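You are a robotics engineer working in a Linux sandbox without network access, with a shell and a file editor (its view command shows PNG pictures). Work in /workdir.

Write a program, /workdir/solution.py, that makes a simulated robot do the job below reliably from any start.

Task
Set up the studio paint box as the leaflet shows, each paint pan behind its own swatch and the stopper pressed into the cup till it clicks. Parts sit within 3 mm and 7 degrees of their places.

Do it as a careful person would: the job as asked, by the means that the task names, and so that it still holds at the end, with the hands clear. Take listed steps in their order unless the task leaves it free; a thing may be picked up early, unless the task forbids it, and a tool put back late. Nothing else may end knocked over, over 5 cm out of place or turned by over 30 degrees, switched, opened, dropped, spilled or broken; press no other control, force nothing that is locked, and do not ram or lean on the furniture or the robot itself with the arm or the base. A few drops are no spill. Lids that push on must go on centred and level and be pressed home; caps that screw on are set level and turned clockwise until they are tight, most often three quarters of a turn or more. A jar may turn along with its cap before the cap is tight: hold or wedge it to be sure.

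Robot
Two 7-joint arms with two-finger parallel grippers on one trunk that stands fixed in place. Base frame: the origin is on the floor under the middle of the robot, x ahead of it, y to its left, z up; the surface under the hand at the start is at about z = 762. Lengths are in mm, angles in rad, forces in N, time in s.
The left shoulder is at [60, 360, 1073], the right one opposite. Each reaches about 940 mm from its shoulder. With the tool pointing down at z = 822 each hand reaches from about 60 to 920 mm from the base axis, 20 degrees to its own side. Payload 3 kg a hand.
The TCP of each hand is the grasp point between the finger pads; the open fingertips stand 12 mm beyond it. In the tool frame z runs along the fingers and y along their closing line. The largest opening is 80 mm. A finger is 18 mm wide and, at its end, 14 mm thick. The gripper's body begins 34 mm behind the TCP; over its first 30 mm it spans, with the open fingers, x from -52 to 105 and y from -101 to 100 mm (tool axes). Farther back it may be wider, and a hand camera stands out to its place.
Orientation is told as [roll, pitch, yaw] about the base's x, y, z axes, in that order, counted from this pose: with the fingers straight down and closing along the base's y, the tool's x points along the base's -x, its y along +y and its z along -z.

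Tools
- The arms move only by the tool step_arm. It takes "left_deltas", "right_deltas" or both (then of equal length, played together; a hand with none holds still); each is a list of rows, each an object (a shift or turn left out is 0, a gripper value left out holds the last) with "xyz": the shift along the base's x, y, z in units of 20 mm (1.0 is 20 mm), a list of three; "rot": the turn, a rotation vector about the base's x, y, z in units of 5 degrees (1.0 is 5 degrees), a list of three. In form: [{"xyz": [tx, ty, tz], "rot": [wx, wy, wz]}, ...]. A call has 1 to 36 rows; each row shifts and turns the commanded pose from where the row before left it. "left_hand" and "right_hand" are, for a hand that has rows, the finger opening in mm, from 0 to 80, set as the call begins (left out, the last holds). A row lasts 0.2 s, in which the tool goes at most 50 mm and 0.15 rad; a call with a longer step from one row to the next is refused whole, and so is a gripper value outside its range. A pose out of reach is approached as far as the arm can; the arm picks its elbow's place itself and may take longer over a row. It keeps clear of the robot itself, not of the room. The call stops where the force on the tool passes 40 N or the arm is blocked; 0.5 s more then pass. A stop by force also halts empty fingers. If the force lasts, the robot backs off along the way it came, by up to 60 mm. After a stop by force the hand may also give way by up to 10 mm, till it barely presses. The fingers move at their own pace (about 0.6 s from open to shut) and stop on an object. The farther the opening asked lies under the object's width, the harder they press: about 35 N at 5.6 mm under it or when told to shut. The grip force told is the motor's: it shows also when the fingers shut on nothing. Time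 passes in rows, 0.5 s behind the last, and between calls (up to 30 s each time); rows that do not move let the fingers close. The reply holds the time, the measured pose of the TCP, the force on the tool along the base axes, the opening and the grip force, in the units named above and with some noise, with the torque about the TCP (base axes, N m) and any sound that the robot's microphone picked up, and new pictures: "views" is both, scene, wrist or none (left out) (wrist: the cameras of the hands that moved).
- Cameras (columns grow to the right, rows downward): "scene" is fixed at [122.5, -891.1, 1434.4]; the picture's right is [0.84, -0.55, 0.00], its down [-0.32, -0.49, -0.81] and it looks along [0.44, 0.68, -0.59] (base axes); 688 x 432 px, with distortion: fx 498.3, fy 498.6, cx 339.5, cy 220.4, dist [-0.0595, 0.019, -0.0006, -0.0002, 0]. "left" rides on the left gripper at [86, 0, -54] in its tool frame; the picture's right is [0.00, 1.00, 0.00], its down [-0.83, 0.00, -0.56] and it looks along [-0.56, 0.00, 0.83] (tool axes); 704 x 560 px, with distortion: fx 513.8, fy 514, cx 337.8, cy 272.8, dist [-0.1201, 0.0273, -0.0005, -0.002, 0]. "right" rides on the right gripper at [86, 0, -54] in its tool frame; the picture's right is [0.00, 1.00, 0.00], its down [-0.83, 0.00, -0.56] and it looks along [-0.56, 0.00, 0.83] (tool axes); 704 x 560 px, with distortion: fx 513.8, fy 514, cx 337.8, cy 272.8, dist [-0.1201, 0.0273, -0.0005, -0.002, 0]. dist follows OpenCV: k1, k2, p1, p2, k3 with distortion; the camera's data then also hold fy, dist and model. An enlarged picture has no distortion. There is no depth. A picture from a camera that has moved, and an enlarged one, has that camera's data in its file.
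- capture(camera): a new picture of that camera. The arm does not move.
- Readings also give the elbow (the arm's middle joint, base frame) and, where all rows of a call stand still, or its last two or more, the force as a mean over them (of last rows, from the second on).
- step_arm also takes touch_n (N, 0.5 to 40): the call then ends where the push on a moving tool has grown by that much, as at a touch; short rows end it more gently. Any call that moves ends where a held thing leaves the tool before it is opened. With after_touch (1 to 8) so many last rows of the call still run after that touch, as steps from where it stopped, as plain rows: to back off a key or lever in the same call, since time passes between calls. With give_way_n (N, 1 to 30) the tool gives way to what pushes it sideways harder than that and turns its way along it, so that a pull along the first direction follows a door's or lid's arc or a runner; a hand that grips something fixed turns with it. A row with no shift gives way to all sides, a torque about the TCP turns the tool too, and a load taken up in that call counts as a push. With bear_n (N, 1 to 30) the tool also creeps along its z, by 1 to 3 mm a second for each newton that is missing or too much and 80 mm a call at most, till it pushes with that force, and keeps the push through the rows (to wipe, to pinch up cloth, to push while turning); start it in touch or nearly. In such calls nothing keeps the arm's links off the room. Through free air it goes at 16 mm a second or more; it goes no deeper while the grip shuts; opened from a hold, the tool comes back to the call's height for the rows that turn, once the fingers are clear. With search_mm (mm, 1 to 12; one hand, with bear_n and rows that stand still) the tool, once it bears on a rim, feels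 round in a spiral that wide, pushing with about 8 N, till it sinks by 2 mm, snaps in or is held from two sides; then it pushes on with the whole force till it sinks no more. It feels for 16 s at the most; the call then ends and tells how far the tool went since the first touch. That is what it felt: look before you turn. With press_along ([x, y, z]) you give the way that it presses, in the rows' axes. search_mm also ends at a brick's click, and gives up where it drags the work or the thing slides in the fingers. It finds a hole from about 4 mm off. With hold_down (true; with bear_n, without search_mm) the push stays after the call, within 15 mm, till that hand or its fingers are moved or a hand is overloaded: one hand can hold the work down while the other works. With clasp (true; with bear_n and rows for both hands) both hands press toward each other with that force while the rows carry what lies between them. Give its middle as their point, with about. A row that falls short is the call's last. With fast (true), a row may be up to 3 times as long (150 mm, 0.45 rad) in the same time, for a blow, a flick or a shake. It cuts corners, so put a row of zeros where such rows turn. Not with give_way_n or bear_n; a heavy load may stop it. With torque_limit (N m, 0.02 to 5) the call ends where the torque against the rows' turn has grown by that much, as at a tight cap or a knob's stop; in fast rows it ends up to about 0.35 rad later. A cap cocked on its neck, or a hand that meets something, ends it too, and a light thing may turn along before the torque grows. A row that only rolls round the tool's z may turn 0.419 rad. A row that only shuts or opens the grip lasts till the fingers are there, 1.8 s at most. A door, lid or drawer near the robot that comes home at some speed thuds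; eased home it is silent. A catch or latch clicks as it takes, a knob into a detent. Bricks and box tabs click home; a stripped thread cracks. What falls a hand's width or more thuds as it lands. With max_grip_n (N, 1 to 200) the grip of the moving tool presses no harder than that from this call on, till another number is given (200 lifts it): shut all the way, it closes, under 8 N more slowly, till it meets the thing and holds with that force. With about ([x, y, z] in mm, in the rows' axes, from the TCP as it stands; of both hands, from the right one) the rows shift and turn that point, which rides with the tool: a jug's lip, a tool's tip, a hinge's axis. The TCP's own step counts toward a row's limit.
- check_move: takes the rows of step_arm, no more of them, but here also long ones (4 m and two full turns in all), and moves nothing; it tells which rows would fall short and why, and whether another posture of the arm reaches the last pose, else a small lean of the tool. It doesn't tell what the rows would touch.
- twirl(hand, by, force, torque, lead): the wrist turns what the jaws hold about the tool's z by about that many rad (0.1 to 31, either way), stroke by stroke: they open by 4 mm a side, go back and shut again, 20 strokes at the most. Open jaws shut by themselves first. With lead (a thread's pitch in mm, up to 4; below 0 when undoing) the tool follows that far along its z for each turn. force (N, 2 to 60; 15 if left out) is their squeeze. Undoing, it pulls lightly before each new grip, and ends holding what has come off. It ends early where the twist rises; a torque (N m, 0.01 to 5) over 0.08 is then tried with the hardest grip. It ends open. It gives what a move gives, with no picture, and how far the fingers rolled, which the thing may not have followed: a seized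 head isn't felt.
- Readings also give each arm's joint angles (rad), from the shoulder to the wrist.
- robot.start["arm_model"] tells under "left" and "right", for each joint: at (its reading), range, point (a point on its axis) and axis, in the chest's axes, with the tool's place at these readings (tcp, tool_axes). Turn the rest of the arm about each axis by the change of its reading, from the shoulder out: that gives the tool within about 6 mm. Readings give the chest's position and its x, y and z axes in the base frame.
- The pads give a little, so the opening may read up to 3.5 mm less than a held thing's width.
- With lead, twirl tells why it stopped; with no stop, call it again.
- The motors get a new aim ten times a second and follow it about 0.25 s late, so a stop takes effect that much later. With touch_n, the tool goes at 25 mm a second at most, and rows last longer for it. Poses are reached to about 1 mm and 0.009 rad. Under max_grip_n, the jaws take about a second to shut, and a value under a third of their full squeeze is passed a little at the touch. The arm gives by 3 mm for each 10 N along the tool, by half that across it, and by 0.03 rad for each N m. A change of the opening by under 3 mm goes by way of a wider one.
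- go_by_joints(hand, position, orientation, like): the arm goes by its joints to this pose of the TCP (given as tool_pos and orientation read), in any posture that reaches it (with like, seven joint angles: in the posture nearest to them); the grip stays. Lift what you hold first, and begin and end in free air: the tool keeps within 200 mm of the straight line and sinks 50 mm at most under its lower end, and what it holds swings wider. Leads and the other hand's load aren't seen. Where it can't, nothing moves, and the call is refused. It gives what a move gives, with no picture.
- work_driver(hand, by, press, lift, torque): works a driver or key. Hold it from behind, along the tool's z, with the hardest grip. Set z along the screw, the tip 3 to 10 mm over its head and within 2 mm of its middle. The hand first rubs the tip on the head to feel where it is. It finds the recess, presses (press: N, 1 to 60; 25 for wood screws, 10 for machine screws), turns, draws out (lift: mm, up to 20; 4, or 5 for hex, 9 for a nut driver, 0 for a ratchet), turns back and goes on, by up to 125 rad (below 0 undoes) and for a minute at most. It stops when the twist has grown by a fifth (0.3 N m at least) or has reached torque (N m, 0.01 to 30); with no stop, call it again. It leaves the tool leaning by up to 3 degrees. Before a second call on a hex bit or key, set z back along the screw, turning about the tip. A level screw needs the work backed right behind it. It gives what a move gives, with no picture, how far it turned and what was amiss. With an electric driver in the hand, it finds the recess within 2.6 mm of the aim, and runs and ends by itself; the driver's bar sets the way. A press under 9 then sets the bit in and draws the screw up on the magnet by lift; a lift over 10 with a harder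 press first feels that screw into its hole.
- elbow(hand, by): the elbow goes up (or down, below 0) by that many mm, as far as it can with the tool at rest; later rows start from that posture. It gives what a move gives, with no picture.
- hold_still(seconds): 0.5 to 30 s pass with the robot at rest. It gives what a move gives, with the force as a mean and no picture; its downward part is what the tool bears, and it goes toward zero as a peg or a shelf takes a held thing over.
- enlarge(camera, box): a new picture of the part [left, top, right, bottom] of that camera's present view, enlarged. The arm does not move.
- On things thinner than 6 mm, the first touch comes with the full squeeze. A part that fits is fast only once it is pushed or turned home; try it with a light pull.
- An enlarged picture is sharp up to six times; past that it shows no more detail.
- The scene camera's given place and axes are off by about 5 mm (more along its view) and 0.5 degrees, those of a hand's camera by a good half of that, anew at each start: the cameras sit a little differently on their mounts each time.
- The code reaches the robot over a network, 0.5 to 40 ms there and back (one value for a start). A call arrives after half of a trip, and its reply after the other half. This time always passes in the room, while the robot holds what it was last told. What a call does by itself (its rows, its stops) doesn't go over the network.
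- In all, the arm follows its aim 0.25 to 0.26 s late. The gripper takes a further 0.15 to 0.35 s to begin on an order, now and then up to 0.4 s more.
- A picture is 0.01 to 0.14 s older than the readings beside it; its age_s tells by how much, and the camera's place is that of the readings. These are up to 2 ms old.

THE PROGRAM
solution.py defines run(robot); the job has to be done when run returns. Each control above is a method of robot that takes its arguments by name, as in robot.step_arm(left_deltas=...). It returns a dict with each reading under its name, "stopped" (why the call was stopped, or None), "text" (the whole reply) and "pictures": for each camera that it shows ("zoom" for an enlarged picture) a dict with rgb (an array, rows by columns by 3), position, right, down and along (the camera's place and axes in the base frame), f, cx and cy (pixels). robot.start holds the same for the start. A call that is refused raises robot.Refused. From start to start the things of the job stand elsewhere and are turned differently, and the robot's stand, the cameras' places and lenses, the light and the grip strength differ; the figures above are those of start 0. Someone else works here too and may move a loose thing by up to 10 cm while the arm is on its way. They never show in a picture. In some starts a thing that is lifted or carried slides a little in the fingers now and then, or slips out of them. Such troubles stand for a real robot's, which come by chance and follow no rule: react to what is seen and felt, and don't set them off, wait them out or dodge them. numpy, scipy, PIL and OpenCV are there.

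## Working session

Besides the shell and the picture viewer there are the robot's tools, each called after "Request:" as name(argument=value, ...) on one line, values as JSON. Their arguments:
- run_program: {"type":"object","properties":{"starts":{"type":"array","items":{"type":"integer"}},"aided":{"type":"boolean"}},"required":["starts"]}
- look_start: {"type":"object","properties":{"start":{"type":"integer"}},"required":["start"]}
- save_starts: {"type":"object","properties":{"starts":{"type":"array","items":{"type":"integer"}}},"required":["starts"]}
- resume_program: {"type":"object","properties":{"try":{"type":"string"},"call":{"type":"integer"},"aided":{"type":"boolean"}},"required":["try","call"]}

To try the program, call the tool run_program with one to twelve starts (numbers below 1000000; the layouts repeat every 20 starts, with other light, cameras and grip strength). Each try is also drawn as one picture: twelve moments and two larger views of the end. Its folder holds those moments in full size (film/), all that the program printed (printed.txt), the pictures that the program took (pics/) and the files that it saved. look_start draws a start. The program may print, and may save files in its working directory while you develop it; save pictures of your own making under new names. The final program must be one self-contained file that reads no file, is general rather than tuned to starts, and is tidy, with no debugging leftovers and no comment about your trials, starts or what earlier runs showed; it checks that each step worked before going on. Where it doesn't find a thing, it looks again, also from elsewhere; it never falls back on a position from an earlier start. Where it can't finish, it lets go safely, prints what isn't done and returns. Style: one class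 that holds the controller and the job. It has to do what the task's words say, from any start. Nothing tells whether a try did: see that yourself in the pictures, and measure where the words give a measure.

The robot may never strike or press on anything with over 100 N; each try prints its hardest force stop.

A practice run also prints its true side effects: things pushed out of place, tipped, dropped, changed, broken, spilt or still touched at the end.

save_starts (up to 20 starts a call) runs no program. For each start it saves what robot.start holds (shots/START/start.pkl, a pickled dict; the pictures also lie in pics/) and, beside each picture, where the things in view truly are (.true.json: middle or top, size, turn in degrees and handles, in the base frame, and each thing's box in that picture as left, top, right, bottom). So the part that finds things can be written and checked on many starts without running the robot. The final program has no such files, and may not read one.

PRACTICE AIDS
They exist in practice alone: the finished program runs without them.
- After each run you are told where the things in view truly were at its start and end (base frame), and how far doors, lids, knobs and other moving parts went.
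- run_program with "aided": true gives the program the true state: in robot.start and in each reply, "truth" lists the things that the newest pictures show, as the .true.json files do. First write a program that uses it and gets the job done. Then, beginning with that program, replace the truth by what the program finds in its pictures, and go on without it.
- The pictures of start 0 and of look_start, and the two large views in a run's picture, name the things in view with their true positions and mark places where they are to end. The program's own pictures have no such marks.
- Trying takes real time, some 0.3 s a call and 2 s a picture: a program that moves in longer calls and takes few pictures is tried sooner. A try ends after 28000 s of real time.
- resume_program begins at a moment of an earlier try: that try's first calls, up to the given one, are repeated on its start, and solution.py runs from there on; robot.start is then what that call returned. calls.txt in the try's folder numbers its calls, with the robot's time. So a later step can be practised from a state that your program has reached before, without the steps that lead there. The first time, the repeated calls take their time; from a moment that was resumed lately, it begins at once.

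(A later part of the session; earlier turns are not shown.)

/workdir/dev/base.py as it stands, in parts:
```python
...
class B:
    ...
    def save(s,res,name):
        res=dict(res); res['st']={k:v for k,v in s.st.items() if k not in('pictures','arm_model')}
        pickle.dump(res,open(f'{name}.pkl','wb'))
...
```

```bash
cd /workdir; head -45 runs/003_start0/printed.txt; cat > dev/v.py <<'EOF'
import pickle,cv2,numpy as np,sys
def load(f):
    r=pickle.load(open(f,'rb')); p=list(r['pictures'].values())[0]; p['st']=r.get('st'); return p
def sheet(ims,cols,out,size=None):
    if size is None: size=(ims[0].shape[1],ims[0].shape[0])
    ims=[cv2.resize(i,size,interpolation=cv2.INTER_AREA) if i.shape[:2]!=size[::-1] else i for i in ims]
    while len(ims)%cols: ims.append(np.zeros_like(ims[0]))
    g=np.vstack([np.hstack(ims[j:j+cols]) for j in range(0,len(ims),cols)])
    cv2.imwrite(out,g[...,::-1])
def gam(im,g=0.7): return (255*(im/255.)**g).astype(np.uint8)
if __name__=='__main__':
    d=sys.argv[1]; cols=int(sys.argv[2]); out=sys.argv[3]
    sheet([gam(load(f'{d}/{n}.pkl')['rgb'][::-1,::-1]) for n in sys.argv[4:]],cols,f'/workdir/dev/out/{out}.png',(704,560))
EOF
python3 dev/v.py runs/003_start0 2 a hand0 handz0 hand1 handz1; python3 dev/v.py runs/003_start0 2 b clipa clipb brush5a brush5b;python3 dev/v.py runs/003_start0 2 c stopz0 cupz0 dishz0 panz0; python3 dev/v.py runs/003_start0 2 d boxz0_0 boxz0_2 boxz2_0 boxz2_5
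```

```text
go right [ 480. -186. 1000.] err [ 0.   0.5 -0.6] [-0.11 -0.11 -0.  ] F [0.5, -0.4, -0.5] w 79.9 0.0 None 1.2
hold right [ 480. -186. 1000.] err [-0.1  0.4 -0.4] [0. 0. 0.] F [0.0, -0.4, -0.4] w 79.9 0.1 None 2.2
hold right [ 480. -186. 1000.] err [-0.1  0.4 -0.5] [0. 0. 0.] F [-0.1, 0.4, 0.4] w 79.9 0.0 None 3.3
hold right [ 480. -186. 1000.] err [-0.1  0.4 -0.5] [0. 0. 0.] F [0.2, -0.8, 0.0] w 79.9 0.0 None 4.3
time: 4.3
left_tool_pos: [623.8, 229.0, 1032.9]
left_orientation: [-0.001, 0.0, 0.0]
left_contact_force: [0.6, 0.3, -0.1]
left_mean force: [-0.08, -0.01, -0.03]
left_torque: [0.0, 0.0, 0.0]
left_gripper_width: 80.1
left_finger_force: 0.1
left_joint angles: [0.134, 0.129, 0.096, 2.007, -0.014, 1.005, 0.239]
left_elbow: [182.1, 334.2, 1374.2]
right_tool_pos: [479.9, -185.6, 999.5]
right_orientation: [0.0, 0.0, 0.0]
right_contact_force: [0.2, -0.8, 0.0]
right_mean force: [0.08, 0.08, 0.18]
right_torque: [0.03, -0.01, 0.0]
right_gripper_width: 79.9
right_finger_force: 0.0
right_joint angles: [0.22, -0.183, 0.173, 2.475, 0.042, 0.848, 0.361]
right_elbow: [82.5, -338.6, 1398.7]
chest position: [0.2, -0.1, 1073.1]
chest axes: [[1.0, 0.0, 0.0], [0.0, 1.0, 0.0], [0.0, 0.0, 1.0]]
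go right [ 480.3 -185.7 1000. ] err [ 0.1  0.9 -0.6] [0. 0. 0.] F [-1.8, -0.3, -0.1] w 79.9 0.1 None 5.2
go right [ 480.6 -185.4 1000. ] err [-0.2  0.5 -0.6] [0. 0. 0.] F [0.7, -0.1, -0.2] w 79.9 0.1 None 6.2
go right [ 480.9 -185.1 1000. ] err [-0.   1.2 -0.6] [0. 0. 0.] F [0.8, 0.3, -0.2] w 79.9 0.1 None 7.1
go right [ 480.4 -185.6 1000. ] err [ 0.2  0.9 -0.4] [0. 0. 0.] F [-0.3, 0.2, 0.8] w 79.9 0.0 None 8.1
go right [ 479.9 -186.1 1000. ] err [-0.1  0.6 -0.6] [0. 0. 0.] F [-0.1, -0.2, 0.0] w 79.9 0.0 None 9.0
go right [ 517.3 -186.   992.9] err [-0.5  0.6 -0.5] [-0.26 -0.02  0.18] F [0.6, -0.5, -0.3] w 79.9 0.0 None 10.7
dict_keys(['stopped', 'text', 'taken', 'pictures'])
go right [ 502.1 -193.9  992.7] err [-1.2  0.1 -0.2] [ 0.08 -0.01 -0.04] F [0.1, -1.8, 0.5] w 79.9 0.0 None 13.2
go right [ 510.  -192.2  973.3] err [-0.9  0.  -0. ] [ 0.18  0.11 -0.14] F [0.4, 0.2, 1.2] w 79.9 0.1 None 15.4
dict_keys(['stopped', 'text', 'taken', 'pictures'])
go right [ 504.8 -180.8  992.9] err [-0.5 -0.5  0.6] [0.01 0.01 0.1 ] F [0.2, 0.2, -0.3] w 79.9 0.0 None 17.9
go right [ 502.8 -184.7  992.9] err [-0.3 -0.4  0.8] [-0.14 -0.19  0.23] F [0.6, 1.2, 0.7] w 79.9 0.0 None 19.9
go right [ 510.  -234.8  926.6] err [ 1.  -0.1  0.6] [-0.23  0.11  0.01] F [0.5, 0.8, -0.3] w 79.9 0.1 None 23.1
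go right [ 491.2 -218.5  910. ] err [0.1 0.  0.5] [-0.16 -0.04 -0.01] F [0.5, 0.3, -0.5] w 79.9 0.1 None 24.9
go right [ 500.8 -170.  1021.8] err [-0.6 -0.5  0.9] [-0.01  0.24  0.09] F [-0.1, -0.2, -0.1] w 79.9 0.0 None 29.1
go right [ 450.  -186.   943.1] err [-0.7 -1.2  1.4] [-0.17  0.11  0.11] F [0.4, 0.1, 0.5] w 79.9 0.1 None 31.7
go right [ 490.1 -174.5  932.8] err [-0.2 -0.9  2. ] [0.1  0.17 0.09] F [-0.5, -0.3, 1.1] w 79.9 0.0 None 33.5
go right [ 380.  -186.   948.2] err [ 1.1 -0.8  1.9] [ 0.11 -0.01 -0.08] F [0.6, 0.1, 1.0] w 79.9 0.1 None 35.5
go right [ 585.  -166.3  901.5] err [ 0.7 -2.5  2.4] [-0.11 -0.    0.13] F [0.8, -0.7, 0.0] w 79.9 0.0 None 38.9
go right [ 512.8 -510.   903.3] err [ 1.4 -1.8  1.2] [-0.16 -0.28 -0.23] F [0.3, 1.1, -0.5] w 79.9 0.0 None 42.3
```

View /workdir/dev/out/a.png

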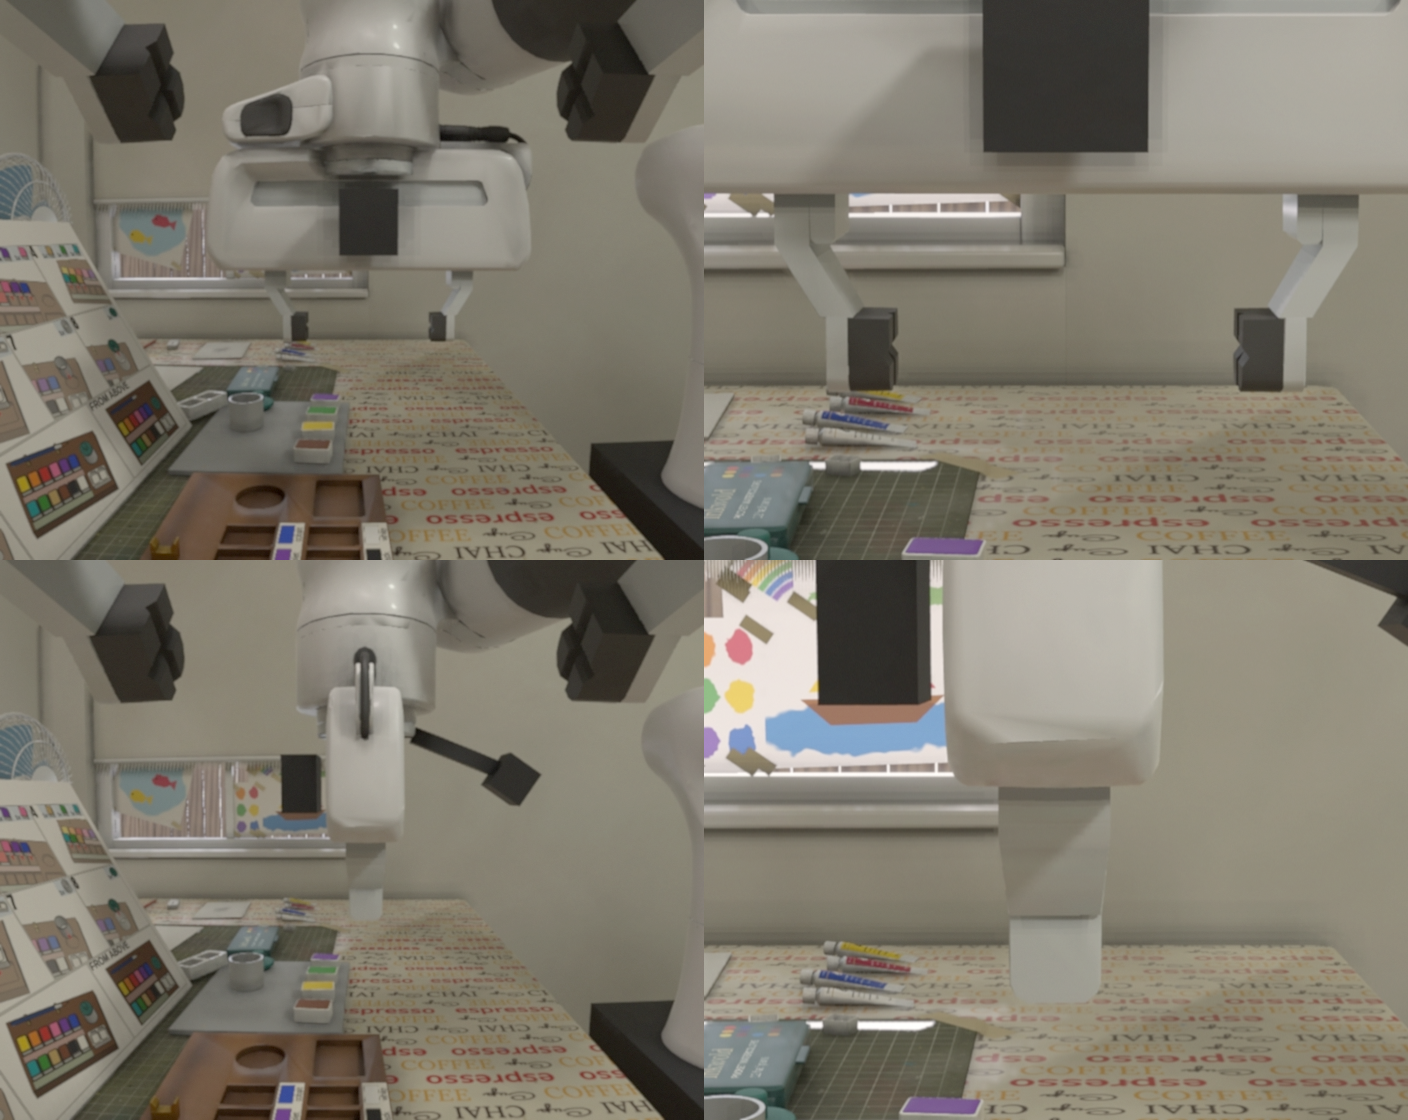

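View /workdir/dev/out/b.png

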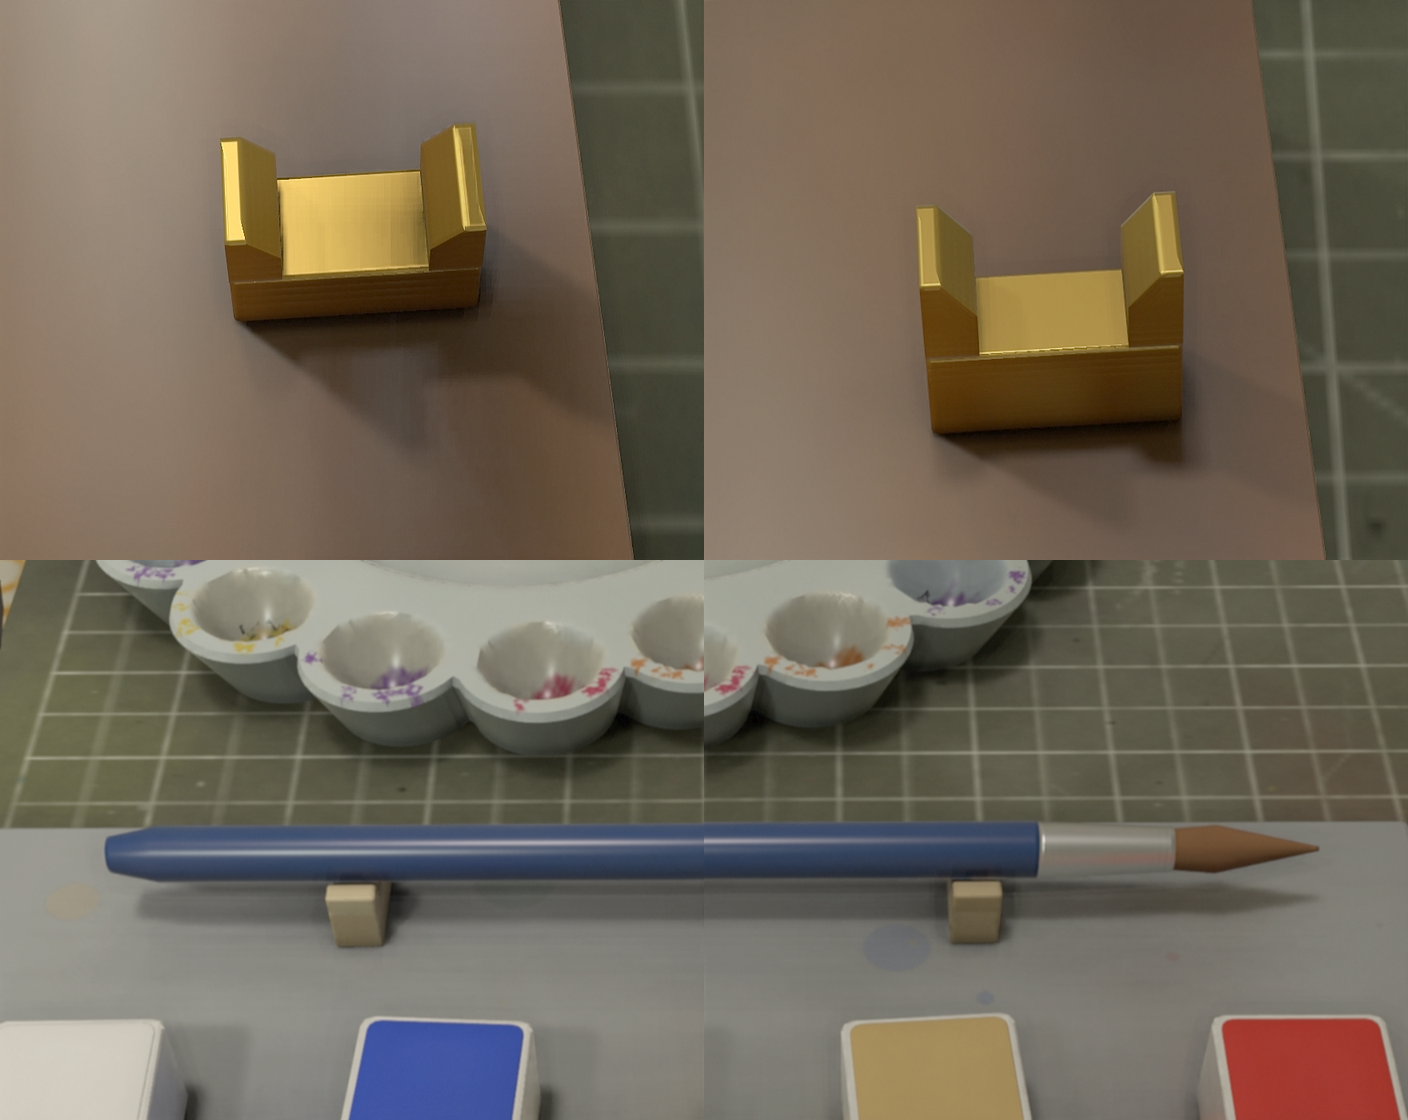

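View /workdir/dev/out/c.png

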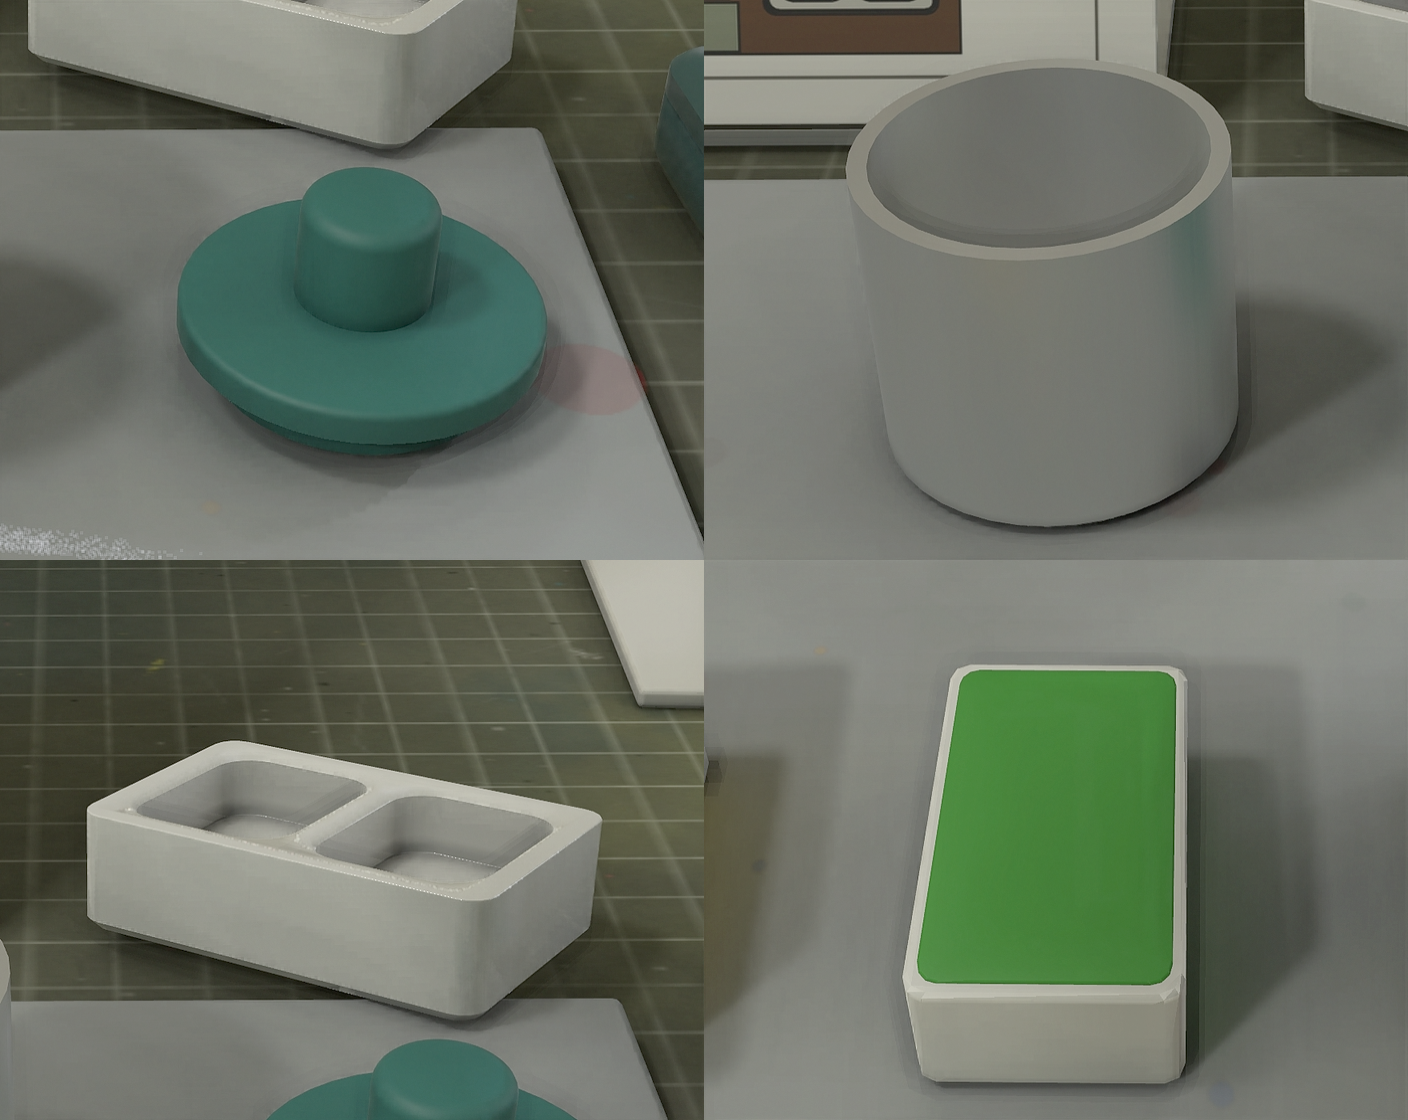

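View /workdir/dev/out/d.png

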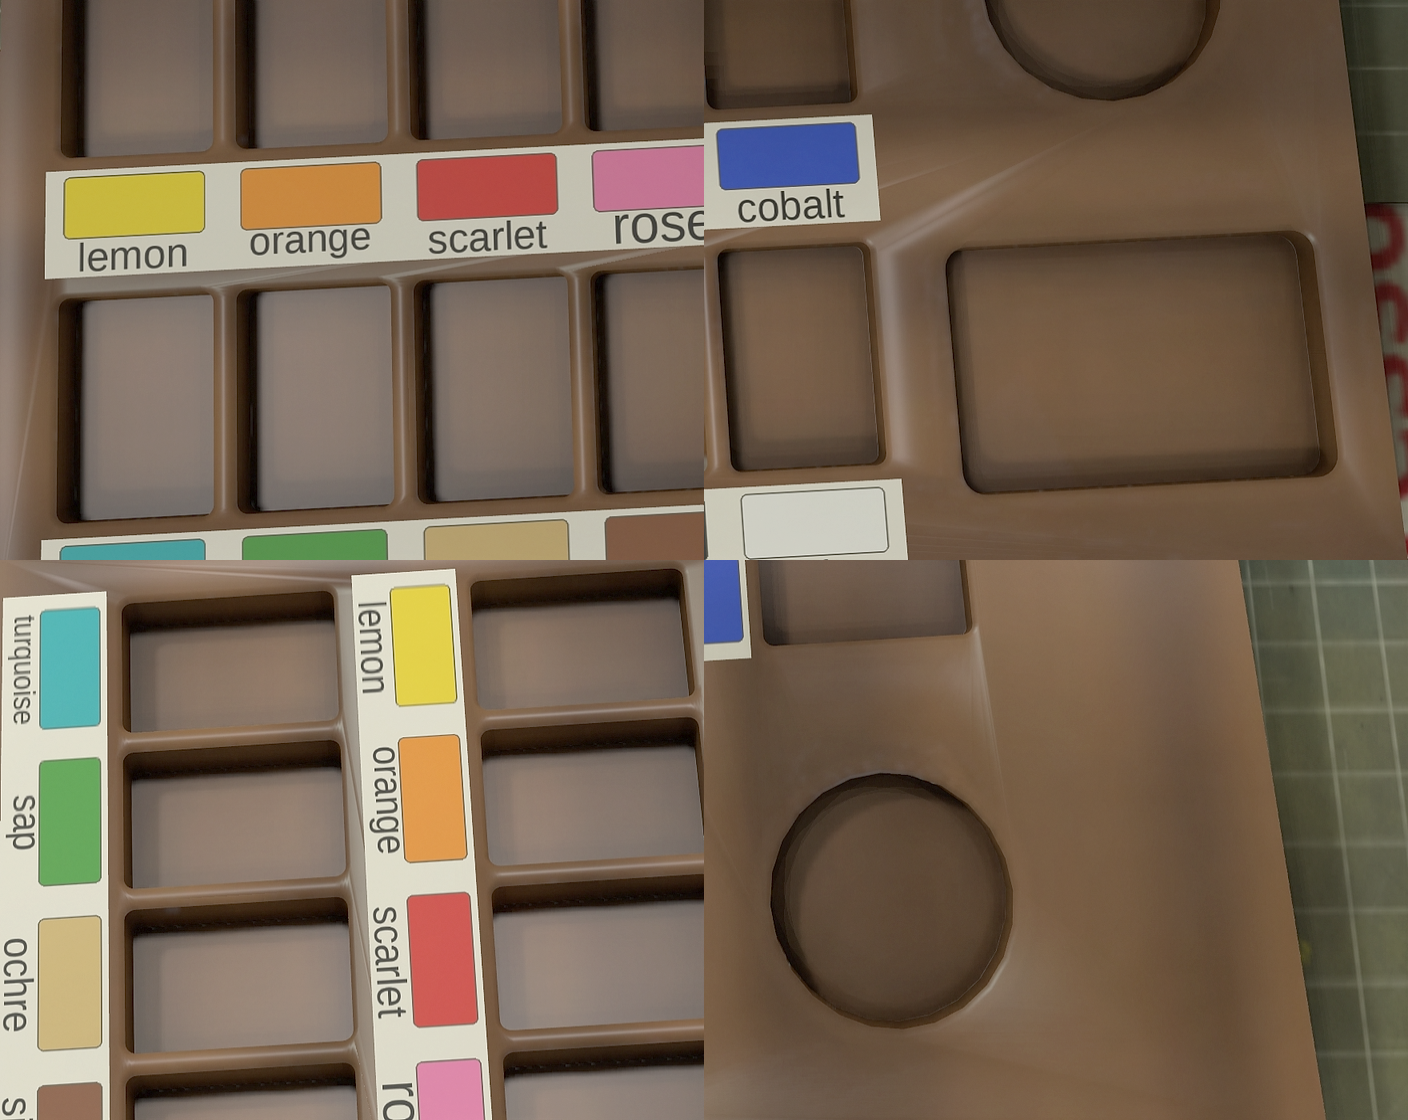

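```bash
cd /workdir; cat > dev/ba.py <<'EOF'
import sys; sys.path.insert(0,'/workdir/dev')
from v import *
from scipy.spatial.transform import Rotation as Rot
from scipy.optimize import least_squares
import scipy.sparse as sp
R0=np.diag([-1.,1,-1])
def camof(p):
    A=np.array([p['right'],p['down'],p['along']],float); U,_,V=np.linalg.svd(A); return U@V,np.array(p['position'],float)
def K(p): return np.array([[p['f'],0,p['cx']],[0,p.get('fy',p['f']),p['cy']],[0,0,1]])
def norm(p,uv): return cv2.undistortPointsIter(np.array(uv,np.float64).reshape(-1,1,2),K(p),np.array(p.get('dist',np.zeros(5)),float),None,None,(3,30,1e-9)).reshape(-1,2)
def proj(p,A,c,P):
    q=(P-c)@A.T; x=q[:,0]/q[:,2]; y=q[:,1]/q[:,2]
    k1,k2,p1,p2,k3=p.get('dist',np.zeros(5)); r=x*x+y*y; g=1+k1*r+k2*r*r+k3*r**3
    return np.c_[p['f']*(x*g+2*p1*x*y+p2*(r+2*x*x))+p['cx'],p.get('fy',p['f'])*(y*g+p1*(r+2*y*y)+2*p2*x*y)+p['cy']]
def ortho(p,A,c,x0,x1,y0,y1,z,s):
    xs=np.arange(x1,x0,-s); ys=np.arange(y1,y0,-s); X,Y=np.meshgrid(xs,ys,indexing='ij')
    P=np.c_[X.ravel(),Y.ravel(),np.full(X.size,z)]; q=(P-c)@A.T
    uv=proj(p,A,c,P); uv[(q[:,2]<1)|(np.hypot(q[:,0],q[:,1])>1.2*q[:,2])]=-9
    uv=uv.reshape(*X.shape,2).astype(np.float32)
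    return cv2.remap(p['rgb'],uv[...,0],uv[...,1],cv2.INTER_CUBIC),uv,P.reshape(*X.shape,3)
def tracks(ps,box,z=770):
    sift=cv2.SIFT_create(contrastThreshold=0.02); F=[]
    for p in ps:
        A,c=camof(p); im,uv,P=ortho(p,A,c,*box,z,0.5)
        ok=((uv[...,0]>4)&(uv[...,0]<700)&(uv[...,1]>4)&(uv[...,1]<556)&~((uv[...,1]>400)&(np.abs(uv[...,0]-352)>160))).astype(np.uint8)
        kp,d=sift.detectAndCompute(cv2.cvtColor(im,cv2.COLOR_RGB2GRAY),cv2.erode(ok,np.ones((15,15))))
        pt=np.array([k.pt for k in kp]); W=np.c_[box[1]-pt[:,1]*.5,box[3]-pt[:,0]*.5,np.full(len(pt),z)]
        F.append((W,d,proj(p,A,c,W)))
    M=[]
    for i in range(len(ps)):
        for j in range(i):
            D=np.linalg.norm(F[i][0][:,None,:2]-F[j][0][None,:,:2],axis=2)<20
            m=cv2.BFMatcher().knnMatch(F[i][1],F[j][1],2,mask=D.astype(np.uint8))
            for a in m:
                if len(a)==2 and a[0].distance<0.6*a[1].distance and a[0].distance<200: M.append((i,j,*norm(ps[i],F[i][2][a[0].queryIdx])[0],*norm(ps[j],F[j][2][a[0].trainIdx])[0]))
    return np.array(M)
def corr(p,x):
    A,c=camof(p); return Rot.from_rotvec(x[3:6]).as_matrix()@A,c+A.T@x[:3]
def res(cams,M):
    As=np.array([a for a,c in cams]); cs=np.array([c for a,c in cams]); i=M[:,0].astype(int); j=M[:,1].astype(int)
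    di=np.einsum('nk,nkl->nl',np.c_[M[:,2:4],np.ones(len(M))],As[i]); dj=np.einsum('nk,nkl->nl',np.c_[M[:,4:6],np.ones(len(M))],As[j])
    n=np.cross(di,dj); n/=np.linalg.norm(n,axis=1)[:,None]
    return np.sum(n*(cs[i]-cs[j]),1)
if __name__=='__main__':
  for h,n,box in (('r',11,(330,640,-380,0)),('l',7,(380,720,-100,280))):
    ps=[load(f'runs/003_start0/cal{h}{i}.pkl') for i in range(n)]
    for p in ps[:]:
        hh={'r':'right','l':'left'}[h]; st=p['st']; Mt=Rot.from_euler('xyz',st[hh+'_orientation']).as_matrix()@R0
        A,c=camof(p); print(np.round(Mt.T@(c-st[hh+'_tool_pos']),2),np.round(A@Mt,4)[2],np.round(A@Mt,4)[0])
    M=tracks(ps,box); print(len(M))
    f=lambda x:res([corr(p,x) for p in ps],M)
    print('before',np.median(abs(f(np.zeros(6)))))
    r=least_squares(f,np.zeros(6),loss='soft_l1',f_scale=.2,x_scale=[1,1,1,.003,.003,.003]); r=least_squares(f,r.x,loss='cauchy',f_scale=.15,x_scale=[1,1,1,.003,.003,.003])
    print(np.round(r.x[:3],2),np.round(np.degrees(r.x[3:]),3),np.median(abs(r.fun)))
    np.save(f'dev/out/he_{h}.npy',r.x)
    x0=r.x
    def g(y):
        y=y.reshape(n,6)
        return np.r_[res([corr(p,x0+y[i]*[1,1,1,.003,.003,.003]) for i,p in enumerate(ps)],M),y.ravel()*.1]
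    r=least_squares(g,np.zeros(6*n),loss='cauchy',f_scale=.15); print(np.round(r.x.reshape(n,6),2),np.median(abs(r.fun[:len(M)])))
EOF
time python3 dev/ba.py
```

```text
[ 87.55   0.78 -55.08] [-5.615e-01 -5.000e-04  8.275e-01] [5.e-04 1.e+00 9.e-04]
[ 86.49   1.23 -55.32] [-5.625e-01 -4.000e-04  8.268e-01] [2.e-04 1.e+00 6.e-04]
[ 85.92   0.7  -55.23] [-5.617e-01 -1.000e-04  8.274e-01] [6.e-04 1.e+00 5.e-04]
[ 8.556e+01  3.000e-02 -5.589e+01] [-0.5614  0.0015  0.8275] [ 4.0e-04  1.0e+00 -1.5e-03]
[ 86.    -0.93 -55.67] [-0.5631  0.0018  0.8264] [ 0.0013  1.     -0.0013]
[ 85.62   0.73 -55.06] [-0.5618  0.0009  0.8273] [ 2.e-04  1.e+00 -1.e-03]
[ 85.74   0.78 -55.33] [-0.561   0.0016  0.8278] [ 0.0012  1.     -0.001 ]
[ 87.53  -0.16 -54.42] [-0.5637 -0.0011  0.826 ] [-2.0e-04  1.0e+00  1.2e-03]
[ 86.91   1.01 -55.03] [-0.5621 -0.0013  0.8271] [-7.e-04  1.e+00  1.e-03]
[ 87.56   0.33 -54.97] [-0.5625 -0.0011  0.8268] [-5.e-04  1.e+00  9.e-04]
[ 86.31   0.92 -55.34] [-0.5606 -0.      0.8281] [7.e-04 1.e+00 6.e-04]
22045
before 0.5994041311672369
[-0.28 -0.43  0.36] [ 0.296  0.002 -0.352] 0.15094648096819085
[[-4.7450e+01 -6.3000e-01  3.7810e+01 -0.0000e+00  0.0000e+00  0.0000e+00]
 [-3.4400e+00  2.6100e+00  3.3530e+01  0.0000e+00  0.0000e+00 -0.0000e+00]
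 [ 4.2760e+01  1.8490e+01  1.7450e+01  0.0000e+00 -0.0000e+00  0.0000e+00]
 [ 6.3420e+01  3.8790e+01  4.5040e+01  0.0000e+00 -0.0000e+00  0.0000e+00]
 [ 5.3910e+01  7.5390e+01  5.1280e+01  0.0000e+00 -0.0000e+00 -0.0000e+00]
 [ 4.4890e+01  1.0636e+02 -1.2000e-01  0.0000e+00 -0.0000e+00 -0.0000e+00]
 [ 1.4300e+01  9.3330e+01 -2.9000e+01  0.0000e+00 -0.0000e+00  0.0000e+00]
 [-6.0220e+01  8.1810e+01  8.4710e+01  0.0000e+00  0.0000e+00  0.0000e+00]
 [-4.6130e+01  1.0947e+02  2.2950e+01  0.0000e+00  0.0000e+00  0.0000e+00]
 [-6.1330e+01  9.2370e+01 -1.3000e-01  0.0000e+00  0.0000e+00 -0.0000e+00]
 [-4.5990e+01  1.6571e+02  9.8030e+01  0.0000e+00  0.0000e+00  0.0000e+00]] 1.3798783504403696e-06
[ 85.75   0.21 -54.4 ] [-0.5631 -0.001   0.8264] [-1.e-03  1.e+00  6.e-04]
[ 85.93   0.49 -54.3 ] [-5.630e-01 -4.000e-04  8.265e-01] [2.e-04 1.e+00 6.e-04]
[ 85.87   0.29 -54.27] [-0.5627 -0.0012  0.8267] [-4.0e-04  1.0e+00  1.2e-03]
[ 85.7   -0.22 -54.16] [-0.563  -0.0014  0.8264] [-1.1e-03  1.0e+00  9.0e-04]
[ 8.626e+01  2.000e-02 -5.433e+01] [-0.5619 -0.0017  0.8272] [-0.001   1.      0.0013]
[ 85.9  -0.2 -54.2] [-5.617e-01 -7.000e-04  8.273e-01] [-7.e-04  1.e+00  4.e-04]
[ 86.61  -0.53 -53.91] [-0.5608  0.0009  0.8279] [-3.0e-04  1.0e+00 -1.3e-03]
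6629
before 1.5790921030663871
[-0.02  0.13  2.84] [ 0.06  -0.278  0.316] 0.12905377676116903
[[ 2.0000e-02  7.0360e+01  1.9380e+01  0.0000e+00 -0.0000e+00 -0.0000e+00]
 [ 1.1300e+00  6.9450e+01  1.9230e+01  0.0000e+00 -0.0000e+00  0.0000e+00]
 [-3.6000e-01  1.6036e+02 -1.8000e-01 -0.0000e+00  0.0000e+00  0.0000e+00]
 [ 3.4000e-01  7.0410e+01  1.9500e+01  0.0000e+00 -0.0000e+00 -0.0000e+00]
 [-3.1000e-01  4.5960e+01 -6.4300e+00  0.0000e+00  0.0000e+00 -0.0000e+00]
 [ 3.0000e-01  1.6063e+02  1.9710e+01  0.0000e+00 -0.0000e+00 -0.0000e+00]
 [ 7.4000e-01  6.9920e+01  1.9640e+01 -0.0000e+00 -0.0000e+00  0.0000e+00]] 4.4861150131011995e-06
real	1m4.823s
user	1m17.872s
sys	0m3.886s
```

```bash
cd /workdir; cat > dev/t1.py <<'EOF'
from ba import *
np.set_printoptions(suppress=True,linewidth=160)
import glob
for i in range(20):
    s=pickle.load(open(f'../shots/{i}/start.pkl','rb'))
    o=[]
    for h in ('left','right'):
        p=s['pictures'][h]; o+= [np.round(np.array(p['position'])-s[h+'_tool_pos']-[-86,0,54],1), np.round(np.array(s['arm_model'][h]['tcp'])+s['chest position']-s[h+'_tool_pos'],1)]
    print(i,*o)
for h,n,box in (('r',11,(330,640,-380,0)),('l',7,(380,720,-100,280))):
    hh={'r':'right','l':'left'}[h]
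    ps=[load(f'../runs/003_start0/cal{h}{i}.pkl') for i in range(n)]
    for p in ps:
        st=p['st']; Mt=Rot.from_euler('xyz',st[hh+'_orientation']).as_matrix()@R0
        A,c=camof(p); 
        Al=np.array([[0,1,0],[-.8272,0,-.5619],[-.5619,0,.8272]])
        print(np.round(c-st[hh+'_tool_pos']-Mt@[86,0,-54],2),np.round(Rot.from_matrix((A.T@Al)@Mt.T).as_rotvec()*1000,1),st[hh+'_orientation'],st[hh+'_tool_pos'])
EOF
cd dev; python3 t1.py
```

```text
0 [-0.2 -0.4  0.2] [0.1 0.  0.1] [-1.2  1.   1.5] [0.  0.  0.2]
1 [-0.8 -0.1  0. ] [ 0.   0.  -0.1] [0.8 0.3 1.1] [0.1 0.  0. ]
2 [0.  0.3 0.2] [-0.2  0.   0.2] [ 0.  -0.8  1. ] [0.  0.2 0.1]
3 [0.2 0.1 0.3] [-0.1  0.1  0.1] [-1.  -0.5  1. ] [-0.1  0.1  0.1]
4 [0.  0.4 0.3] [0.1 0.3 0.1] [-0.4 -0.9  1.2] [ 0.1  0.4 -0.1]
5 [ 0.  -0.5  0.3] [ 0.  -0.1  0. ] [-1.   0.8  1.7] [-0.2  0.   0.2]
6 [ 0.4  0.  -0.2] [ 0.1  0.1 -0.1] [-1.3 -0.6  1.2] [0.  0.1 0.1]
7 [ 0.  -0.5  0.3] [-0.1 -0.1  0. ] [-0.8  0.8  1. ] [ 0.1  0.1 -0.1]
8 [ 0.  -0.2  0.2] [0.1 0.2 0. ] [-0.6  0.9  1.2] [0.  0.1 0.1]
9 [0.3 0.  0.1] [0.1 0.1 0. ] [-1.2  0.   1.4] [ 0.1  0.1 -0.1]
10 [-0.8  0.2  0.4] [-0.1  0.1  0.1] [0.4 0.  1. ] [-0.1  0.1 -0.1]
11 [-0.6 -0.1  0.4] [0.1 0.1 0.1] [1.2 0.3 1.6] [0.1 0.2 0.2]
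12 [-0.7  0.1  0.3] [0.  0.1 0.1] [0.9 0.1 1.4] [-0.1  0.2  0.3]
13 [-0.2  0.3  0.4] [0.2 0.  0.3] [ 0.4 -0.5  0.8] [0. 0. 0.]
14 [-0.3 -0.1  0.4] [-0.1  0.4  0.2] [0.1 1.2 1. ] [0.1 0.5 0. ]
15 [-0.1 -0.4  0.2] [-0.3 -0.   0.2] [-1.1  0.3  1.1] [0.1 0.  0.2]
16 [-0.5  0.4  0.4] [-0.2  0.3  0.3] [1.  0.  1.3] [-0.2  0.4  0.2]
17 [0.3 0.2 0.3] [ 0.2 -0.2  0.3] [-0.9 -0.7  1.1] [ 0.2  0.1 -0.1]
18 [-0.3 -0.3  0. ] [-0.3  0.1 -0.1] [-0.8  1.   0.9] [-0.1  0.1 -0. ]
19 [-0.6  0.4  0.1] [ 0.2  0.3 -0.3] [0.6 0.  1. ] [ 0.2  0.4 -0.2]
[-0.95  0.79  1.63] [-0.6  0.5  0.8] [-0.005, 0.436, 0.001] [516.8, -185.4, 992.4]
[-0.88  0.87  1.41] [ 0.1 -0.9  0.4] [0.001, 0.348, 0.785] [500.9, -193.8, 992.5]
[-0.7   0.49  1.13] [-0.3 -0.2  0.7] [0.002, 0.346, 1.569] [509.1, -192.2, 973.3]
[-0.87  0.83  1.53] [-1.5  0.7 -0.3] [0.0, 0.436, 2.358] [504.3, -181.3, 993.5]
[-0.54  1.04  1.51] [-1.5  1.7  0.6] [0.002, 0.44, 2.972] [502.5, -185.1, 993.7]
[-0.73  0.38  1.06] [-0.1  1.   0.2] [0.002, 0.004, 1.571] [511.0, -234.9, 927.2]
[-0.55  0.62  1.33] [-0.5  1.5  1.2] [-0.002, 0.002, 1.047] [491.3, -218.5, 910.5]
[-0.78  1.04  0.92] [-2.4 -0.1  0.2] [-0.004, 0.351, -1.047] [500.2, -170.5, 1022.7]
[-0.91  1.01  1.03] [-1.1 -0.2 -0.7] [-0.003, 0.002, 0.002] [449.3, -187.2, 944.5]
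[-1.02  0.96  1.23] [-1.2 -0.1 -0.4] [0.0, 0.178, -0.522] [489.9, -175.4, 934.8]
[-0.65  0.91  1.22] [-0.7  1.5  0.6] [0.002, -0.262, -0.002] [381.1, -186.8, 950.1]
[ 0.21 -0.37  0.3 ] [-1.4  0.9 -0.7] [0.0, 0.345, -1.569] [539.9, 91.1, 992.3]
[ 0.23 -0.46  0.26] [-0.5  1.3  0.4] [0.005, 0.352, -2.355] [546.9, 88.2, 992.5]
[ 0.29 -0.13  0.27] [-1.   1.2 -0.4] [0.002, 0.005, -1.571] [540.4, 128.6, 926.5]
[ 0.08 -0.39  0.05] [-1.9 -0.1 -0.8] [0.004, 0.349, -0.789] [531.9, 88.2, 992.7]
[-0.09  0.02  0.41] [-1.6 -0.1 -0.4] [0.002, 0.44, 0.002] [550.0, 80.1, 972.0]
[ 0.1 -0.2  0.2] [-0.4  0.3 -0.7] [0.001, 0.0, -0.003] [480.3, 79.9, 942.8]
[ 0.16 -0.79  0.12] [-0.5  1.6 -0.7] [0.005, 0.351, 1.051] [534.6, 70.5, 993.1]
```

```bash
cd /workdir; cat > dev/t2.py <<'EOF'
from ba import *
np.set_printoptions(suppress=True,linewidth=160)
Al=np.array([[0,1,0],[-.8272,0,-.5619],[-.5619,0,.8272]])
U,_,V=np.linalg.svd(Al); Al=U@V
def res2(cams,M):
    As=np.array([a for a,c in cams]); cs=np.array([c for a,c in cams]); i=M[:,0].astype(int); j=M[:,1].astype(int)
    di=np.einsum('nk,nkl->nl',np.c_[M[:,2:4],np.ones(len(M))],As[i]); dj=np.einsum('nk,nkl->nl',np.c_[M[:,4:6],np.ones(len(M))],As[j])
    n=np.cross(di,dj); n/=np.linalg.norm(n,axis=1)[:,None]
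    d=np.sum(n*(cs[i]-cs[j]),1)
    ti=(775-cs[i][:,2])/di[:,2]; tj=(775-cs[j][:,2])/dj[:,2]
    return d/(ti+tj)*2*280
for h,n,box in (('r',11,(330,640,-380,0)),('l',7,(380,720,-100,280))):
    hh={'r':'right','l':'left'}[h]
    ps=[load(f'../runs/003_start0/cal{h}{i}.pkl') for i in range(n)]
    M=tracks(ps,box); M=M[np.random.RandomState(0).permutation(len(M))[:6000]]
    for mode in ('cam','tool'):
        base=[]
        for p in ps:
            st=p['st']; Mt=Rot.from_euler('xyz',st[hh+'_orientation']).as_matrix()@R0
            base.append(camof(p) if mode=='cam' else (Al@Mt.T,st[hh+'_tool_pos']+Mt@[86,0,-54]))
        cr=lambda b,x:(Rot.from_rotvec(x[3:6]*1e-3).as_matrix()@b[0],b[1]+b[0].T@x[:3])
        f=lambda x:res2([cr(b,x) for b in base],M)
        r=least_squares(f,np.zeros(6),loss='soft_l1',f_scale=.2); r=least_squares(f,r.x,loss='cauchy',f_scale=.15)
        x0=r.x; print(h,mode,np.round(x0,2),np.median(abs(r.fun)))
        def g(y):
            y=y.reshape(n,6)
            return np.r_[res2([cr(b,x0+y[i]) for i,b in enumerate(base)],M),(y*[1,1,1,.3,.3,.3]).ravel()*.3]
        r=least_squares(g,np.zeros(6*n),loss='huber',f_scale=.25,max_nfev=8); print(np.round(r.x.reshape(n,6),2),np.median(abs(r.fun[:len(M)])))
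EOF
cd dev; time python3 t2.py
```

```text
r cam [-0.3  -0.47  0.26  5.3  -0.02 -5.95] 0.1474980739328866
[[-0.95  0.11  0.08 -0.29 -0.06 -0.15]
 [ 0.35  0.77  0.18 -0.36 -0.59 -0.  ]
 [ 1.72  1.83 -0.7   0.8  -0.38 -0.14]
 [ 1.79  2.41  0.43  0.84 -0.71  0.63]
 [ 1.29  3.29  0.66  0.71 -0.28  0.13]
 [ 2.17  5.88 -0.7   1.45  0.12 -0.31]
 [ 1.32  4.78 -1.93  1.29 -0.13 -0.69]
 [-2.1   2.56  1.45  0.65  0.09 -0.08]
 [-0.83  4.97 -0.7   0.86  0.44  0.76]
 [-1.71  3.57 -1.57  0.47  0.55 -0.04]
 [-0.78  7.41  2.35  2.3   0.57  0.69]] 0.06777742229913347
r tool [-0.09 -1.42  0.36  8.14  0.37 -5.65] 0.1968108293420185
[[-0.7   0.2  -0.26 -1.16 -0.99  0.04]
 [-0.02  0.58  0.14 -0.22 -0.46 -0.02]
 [ 0.46  0.81 -0.17 -0.38  0.22  0.4 ]
 [ 0.75  1.63  0.09 -1.5  -0.8  -0.03]
 [ 0.41  1.8   0.18 -0.67 -0.58  0.35]
 [ 0.91  2.45 -0.18  0.33 -0.06 -0.28]
 [ 0.33  2.1  -0.69 -0.05 -1.18 -0.26]
 [-1.26  1.37  0.77 -0.06 -0.74 -0.38]
 [-0.35  2.1  -0.28  0.15  0.31 -0.47]
 [-0.96  1.49 -0.65  0.01  0.02 -1.1 ]
 [-0.32  2.99  0.76  0.62 -0.29  0.01]] 0.07400119978603509
l cam [-0.07  0.14  2.8   0.99 -4.99  5.5 ] 0.12816172174957324
[[-1.52  2.57  0.51 -0.27  1.18  0.31]
 [-2.33  4.39  1.03  0.32  1.59  0.37]
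 [-2.14  8.8  -1.75  0.14 -1.09 -0.29]
 [ 0.53  1.72  0.36  0.07  0.84  0.15]
 [ 2.25  1.08 -1.08  0.11  1.18  0.24]
 [ 1.71  8.63 -0.6   1.42 -0.29 -0.71]
 [ 3.1   5.31  1.24  0.54  0.75  0.36]] 0.05450566059442975
l tool [ 0.54  0.73  0.45 -0.13 -3.19  2.9 ] 0.1656430943508684
[[-0.57  0.74  0.1   0.86  0.75 -0.08]
 [-0.96  1.34  0.33  1.47  1.11  1.11]
 [-0.86  3.28 -0.85  0.8  -0.26  0.53]
 [ 0.18  0.42  0.36  1.44  0.29 -0.36]
 [ 0.95  0.06 -0.55  1.1   0.29 -0.02]
 [ 0.48  3.42 -0.09  1.82 -0.8  -1.15]
 [ 0.7   1.53  0.62  1.15 -1.62 -0.59]] 0.05814376308553351
real	0m30.785s
user	0m36.330s
sys	0m3.467s
```

```bash
cd /workdir; python3 - <<'EOF'
s=open('dev/t2.py').read()
a=s.index("    n=np.cross(di,dj)"); b=s.index("for h,n,box")
s=s[:a]+"""    t=cs[i]-cs[j]; e=np.sum(np.cross(di,dj)*t,1)
    gi=np.einsum('nkl,nl->nk',As[i],np.cross(dj,t))[:,:2]; gj=np.einsum('nkl,nl->nk',As[j],np.cross(t,di))[:,:2]
    return 514*e/np.sqrt((gi**2).sum(1)+(gj**2).sum(1))
"""+s[b:]
s=s.replace("max_nfev=8","max_nfev=15")
open('dev/t2.py','w').write(s)
EOF
cd dev; time python3 t2.py
```

```text
r cam [-0.29 -0.46  0.27  5.3  -0.01 -5.92] 0.19562555180739666
[[ 0.01  0.1   0.15 -0.23 -0.03 -0.14]
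 [-0.28 -0.12  0.23 -0.58 -0.39  0.07]
 [-0.1  -0.08 -0.15  0.46 -0.01 -0.08]
 [-0.18 -0.06  0.04  0.48 -0.59  0.58]
 [ 0.14 -0.07  0.06 -0.03  0.05  0.15]
 [ 0.23  0.26  0.06  0.78  0.36 -0.19]
 [ 0.15 -0.16  0.09  0.64  0.12 -0.45]
 [-0.08 -0.07 -0.16  0.39 -0.19 -0.2 ]
 [ 0.06  0.14 -0.15  0.32  0.37  0.93]
 [-0.03  0.05  0.12 -0.06  0.31 -0.01]
 [ 0.11  0.05 -0.25  1.67  0.51  0.95]] 0.0917945668922687
r tool [-0.11 -1.44  0.39  8.16  0.29 -5.54] 0.25927846312283104
[[-0.32  0.56 -0.17 -2.1  -1.27 -0.12]
 [-0.34  0.29  0.19 -0.62 -0.28 -0.01]
 [-0.25  0.07  0.06 -1.14  1.18  0.39]
 [-0.11  0.79 -0.18 -2.87 -0.28 -0.21]
 [-0.14  0.64 -0.22 -2.58 -0.33  0.16]
 [ 0.02 -0.13  0.21 -0.66  0.45 -0.38]
 [-0.3  -0.09  0.36 -1.31 -1.16 -0.32]
 [-0.38  0.34 -0.03 -0.84 -1.3  -0.79]
 [ 0.1  -0.06  0.09 -0.86  0.26 -0.5 ]
 [-0.22  0.13  0.24 -1.62 -0.62 -1.36]
 [ 0.09 -0.25 -0.36 -1.15 -0.52  0.2 ]] 0.09200602147304099
l cam [-0.06  0.11  2.82  1.07 -4.97  5.59] 0.16566993306101607
[[ 0.38  0.05  0.16 -0.48  0.92  0.3 ]
 [ 0.4   0.03  0.19 -0.03  1.27  0.32]
 [-0.23  0.15 -0.29 -0.38 -1.35 -0.46]
 [ 0.44 -0.11  0.18  0.05  0.77  0.17]
 [ 0.27  0.03 -0.    0.1   1.45  0.32]
 [-0.45 -0.18 -0.46  0.94 -0.35 -0.66]
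 [ 0.34  0.03  0.11  0.2   0.89  0.43]] 0.07788533048144232
l tool [ 0.56  0.73  0.44 -0.11 -3.15  2.95] 0.21640342783392835
[[ 0.15 -0.17 -0.03  0.96  0.86 -0.13]
 [ 0.11 -0.27  0.06  1.66  1.33  1.06]
 [-0.22  0.29 -0.34  0.64 -0.41  0.3 ]
 [ 0.12 -0.32  0.28  1.77  0.28 -0.45]
 [ 0.28 -0.39 -0.2   1.3   0.58 -0.03]
 [-0.31  0.27 -0.07  1.86 -0.85 -1.27]
 [-0.33 -0.39  0.21  1.1  -1.78 -0.71]] 0.07812527304467973
real	0m35.342s
user	0m42.584s
sys	0m3.824s
```

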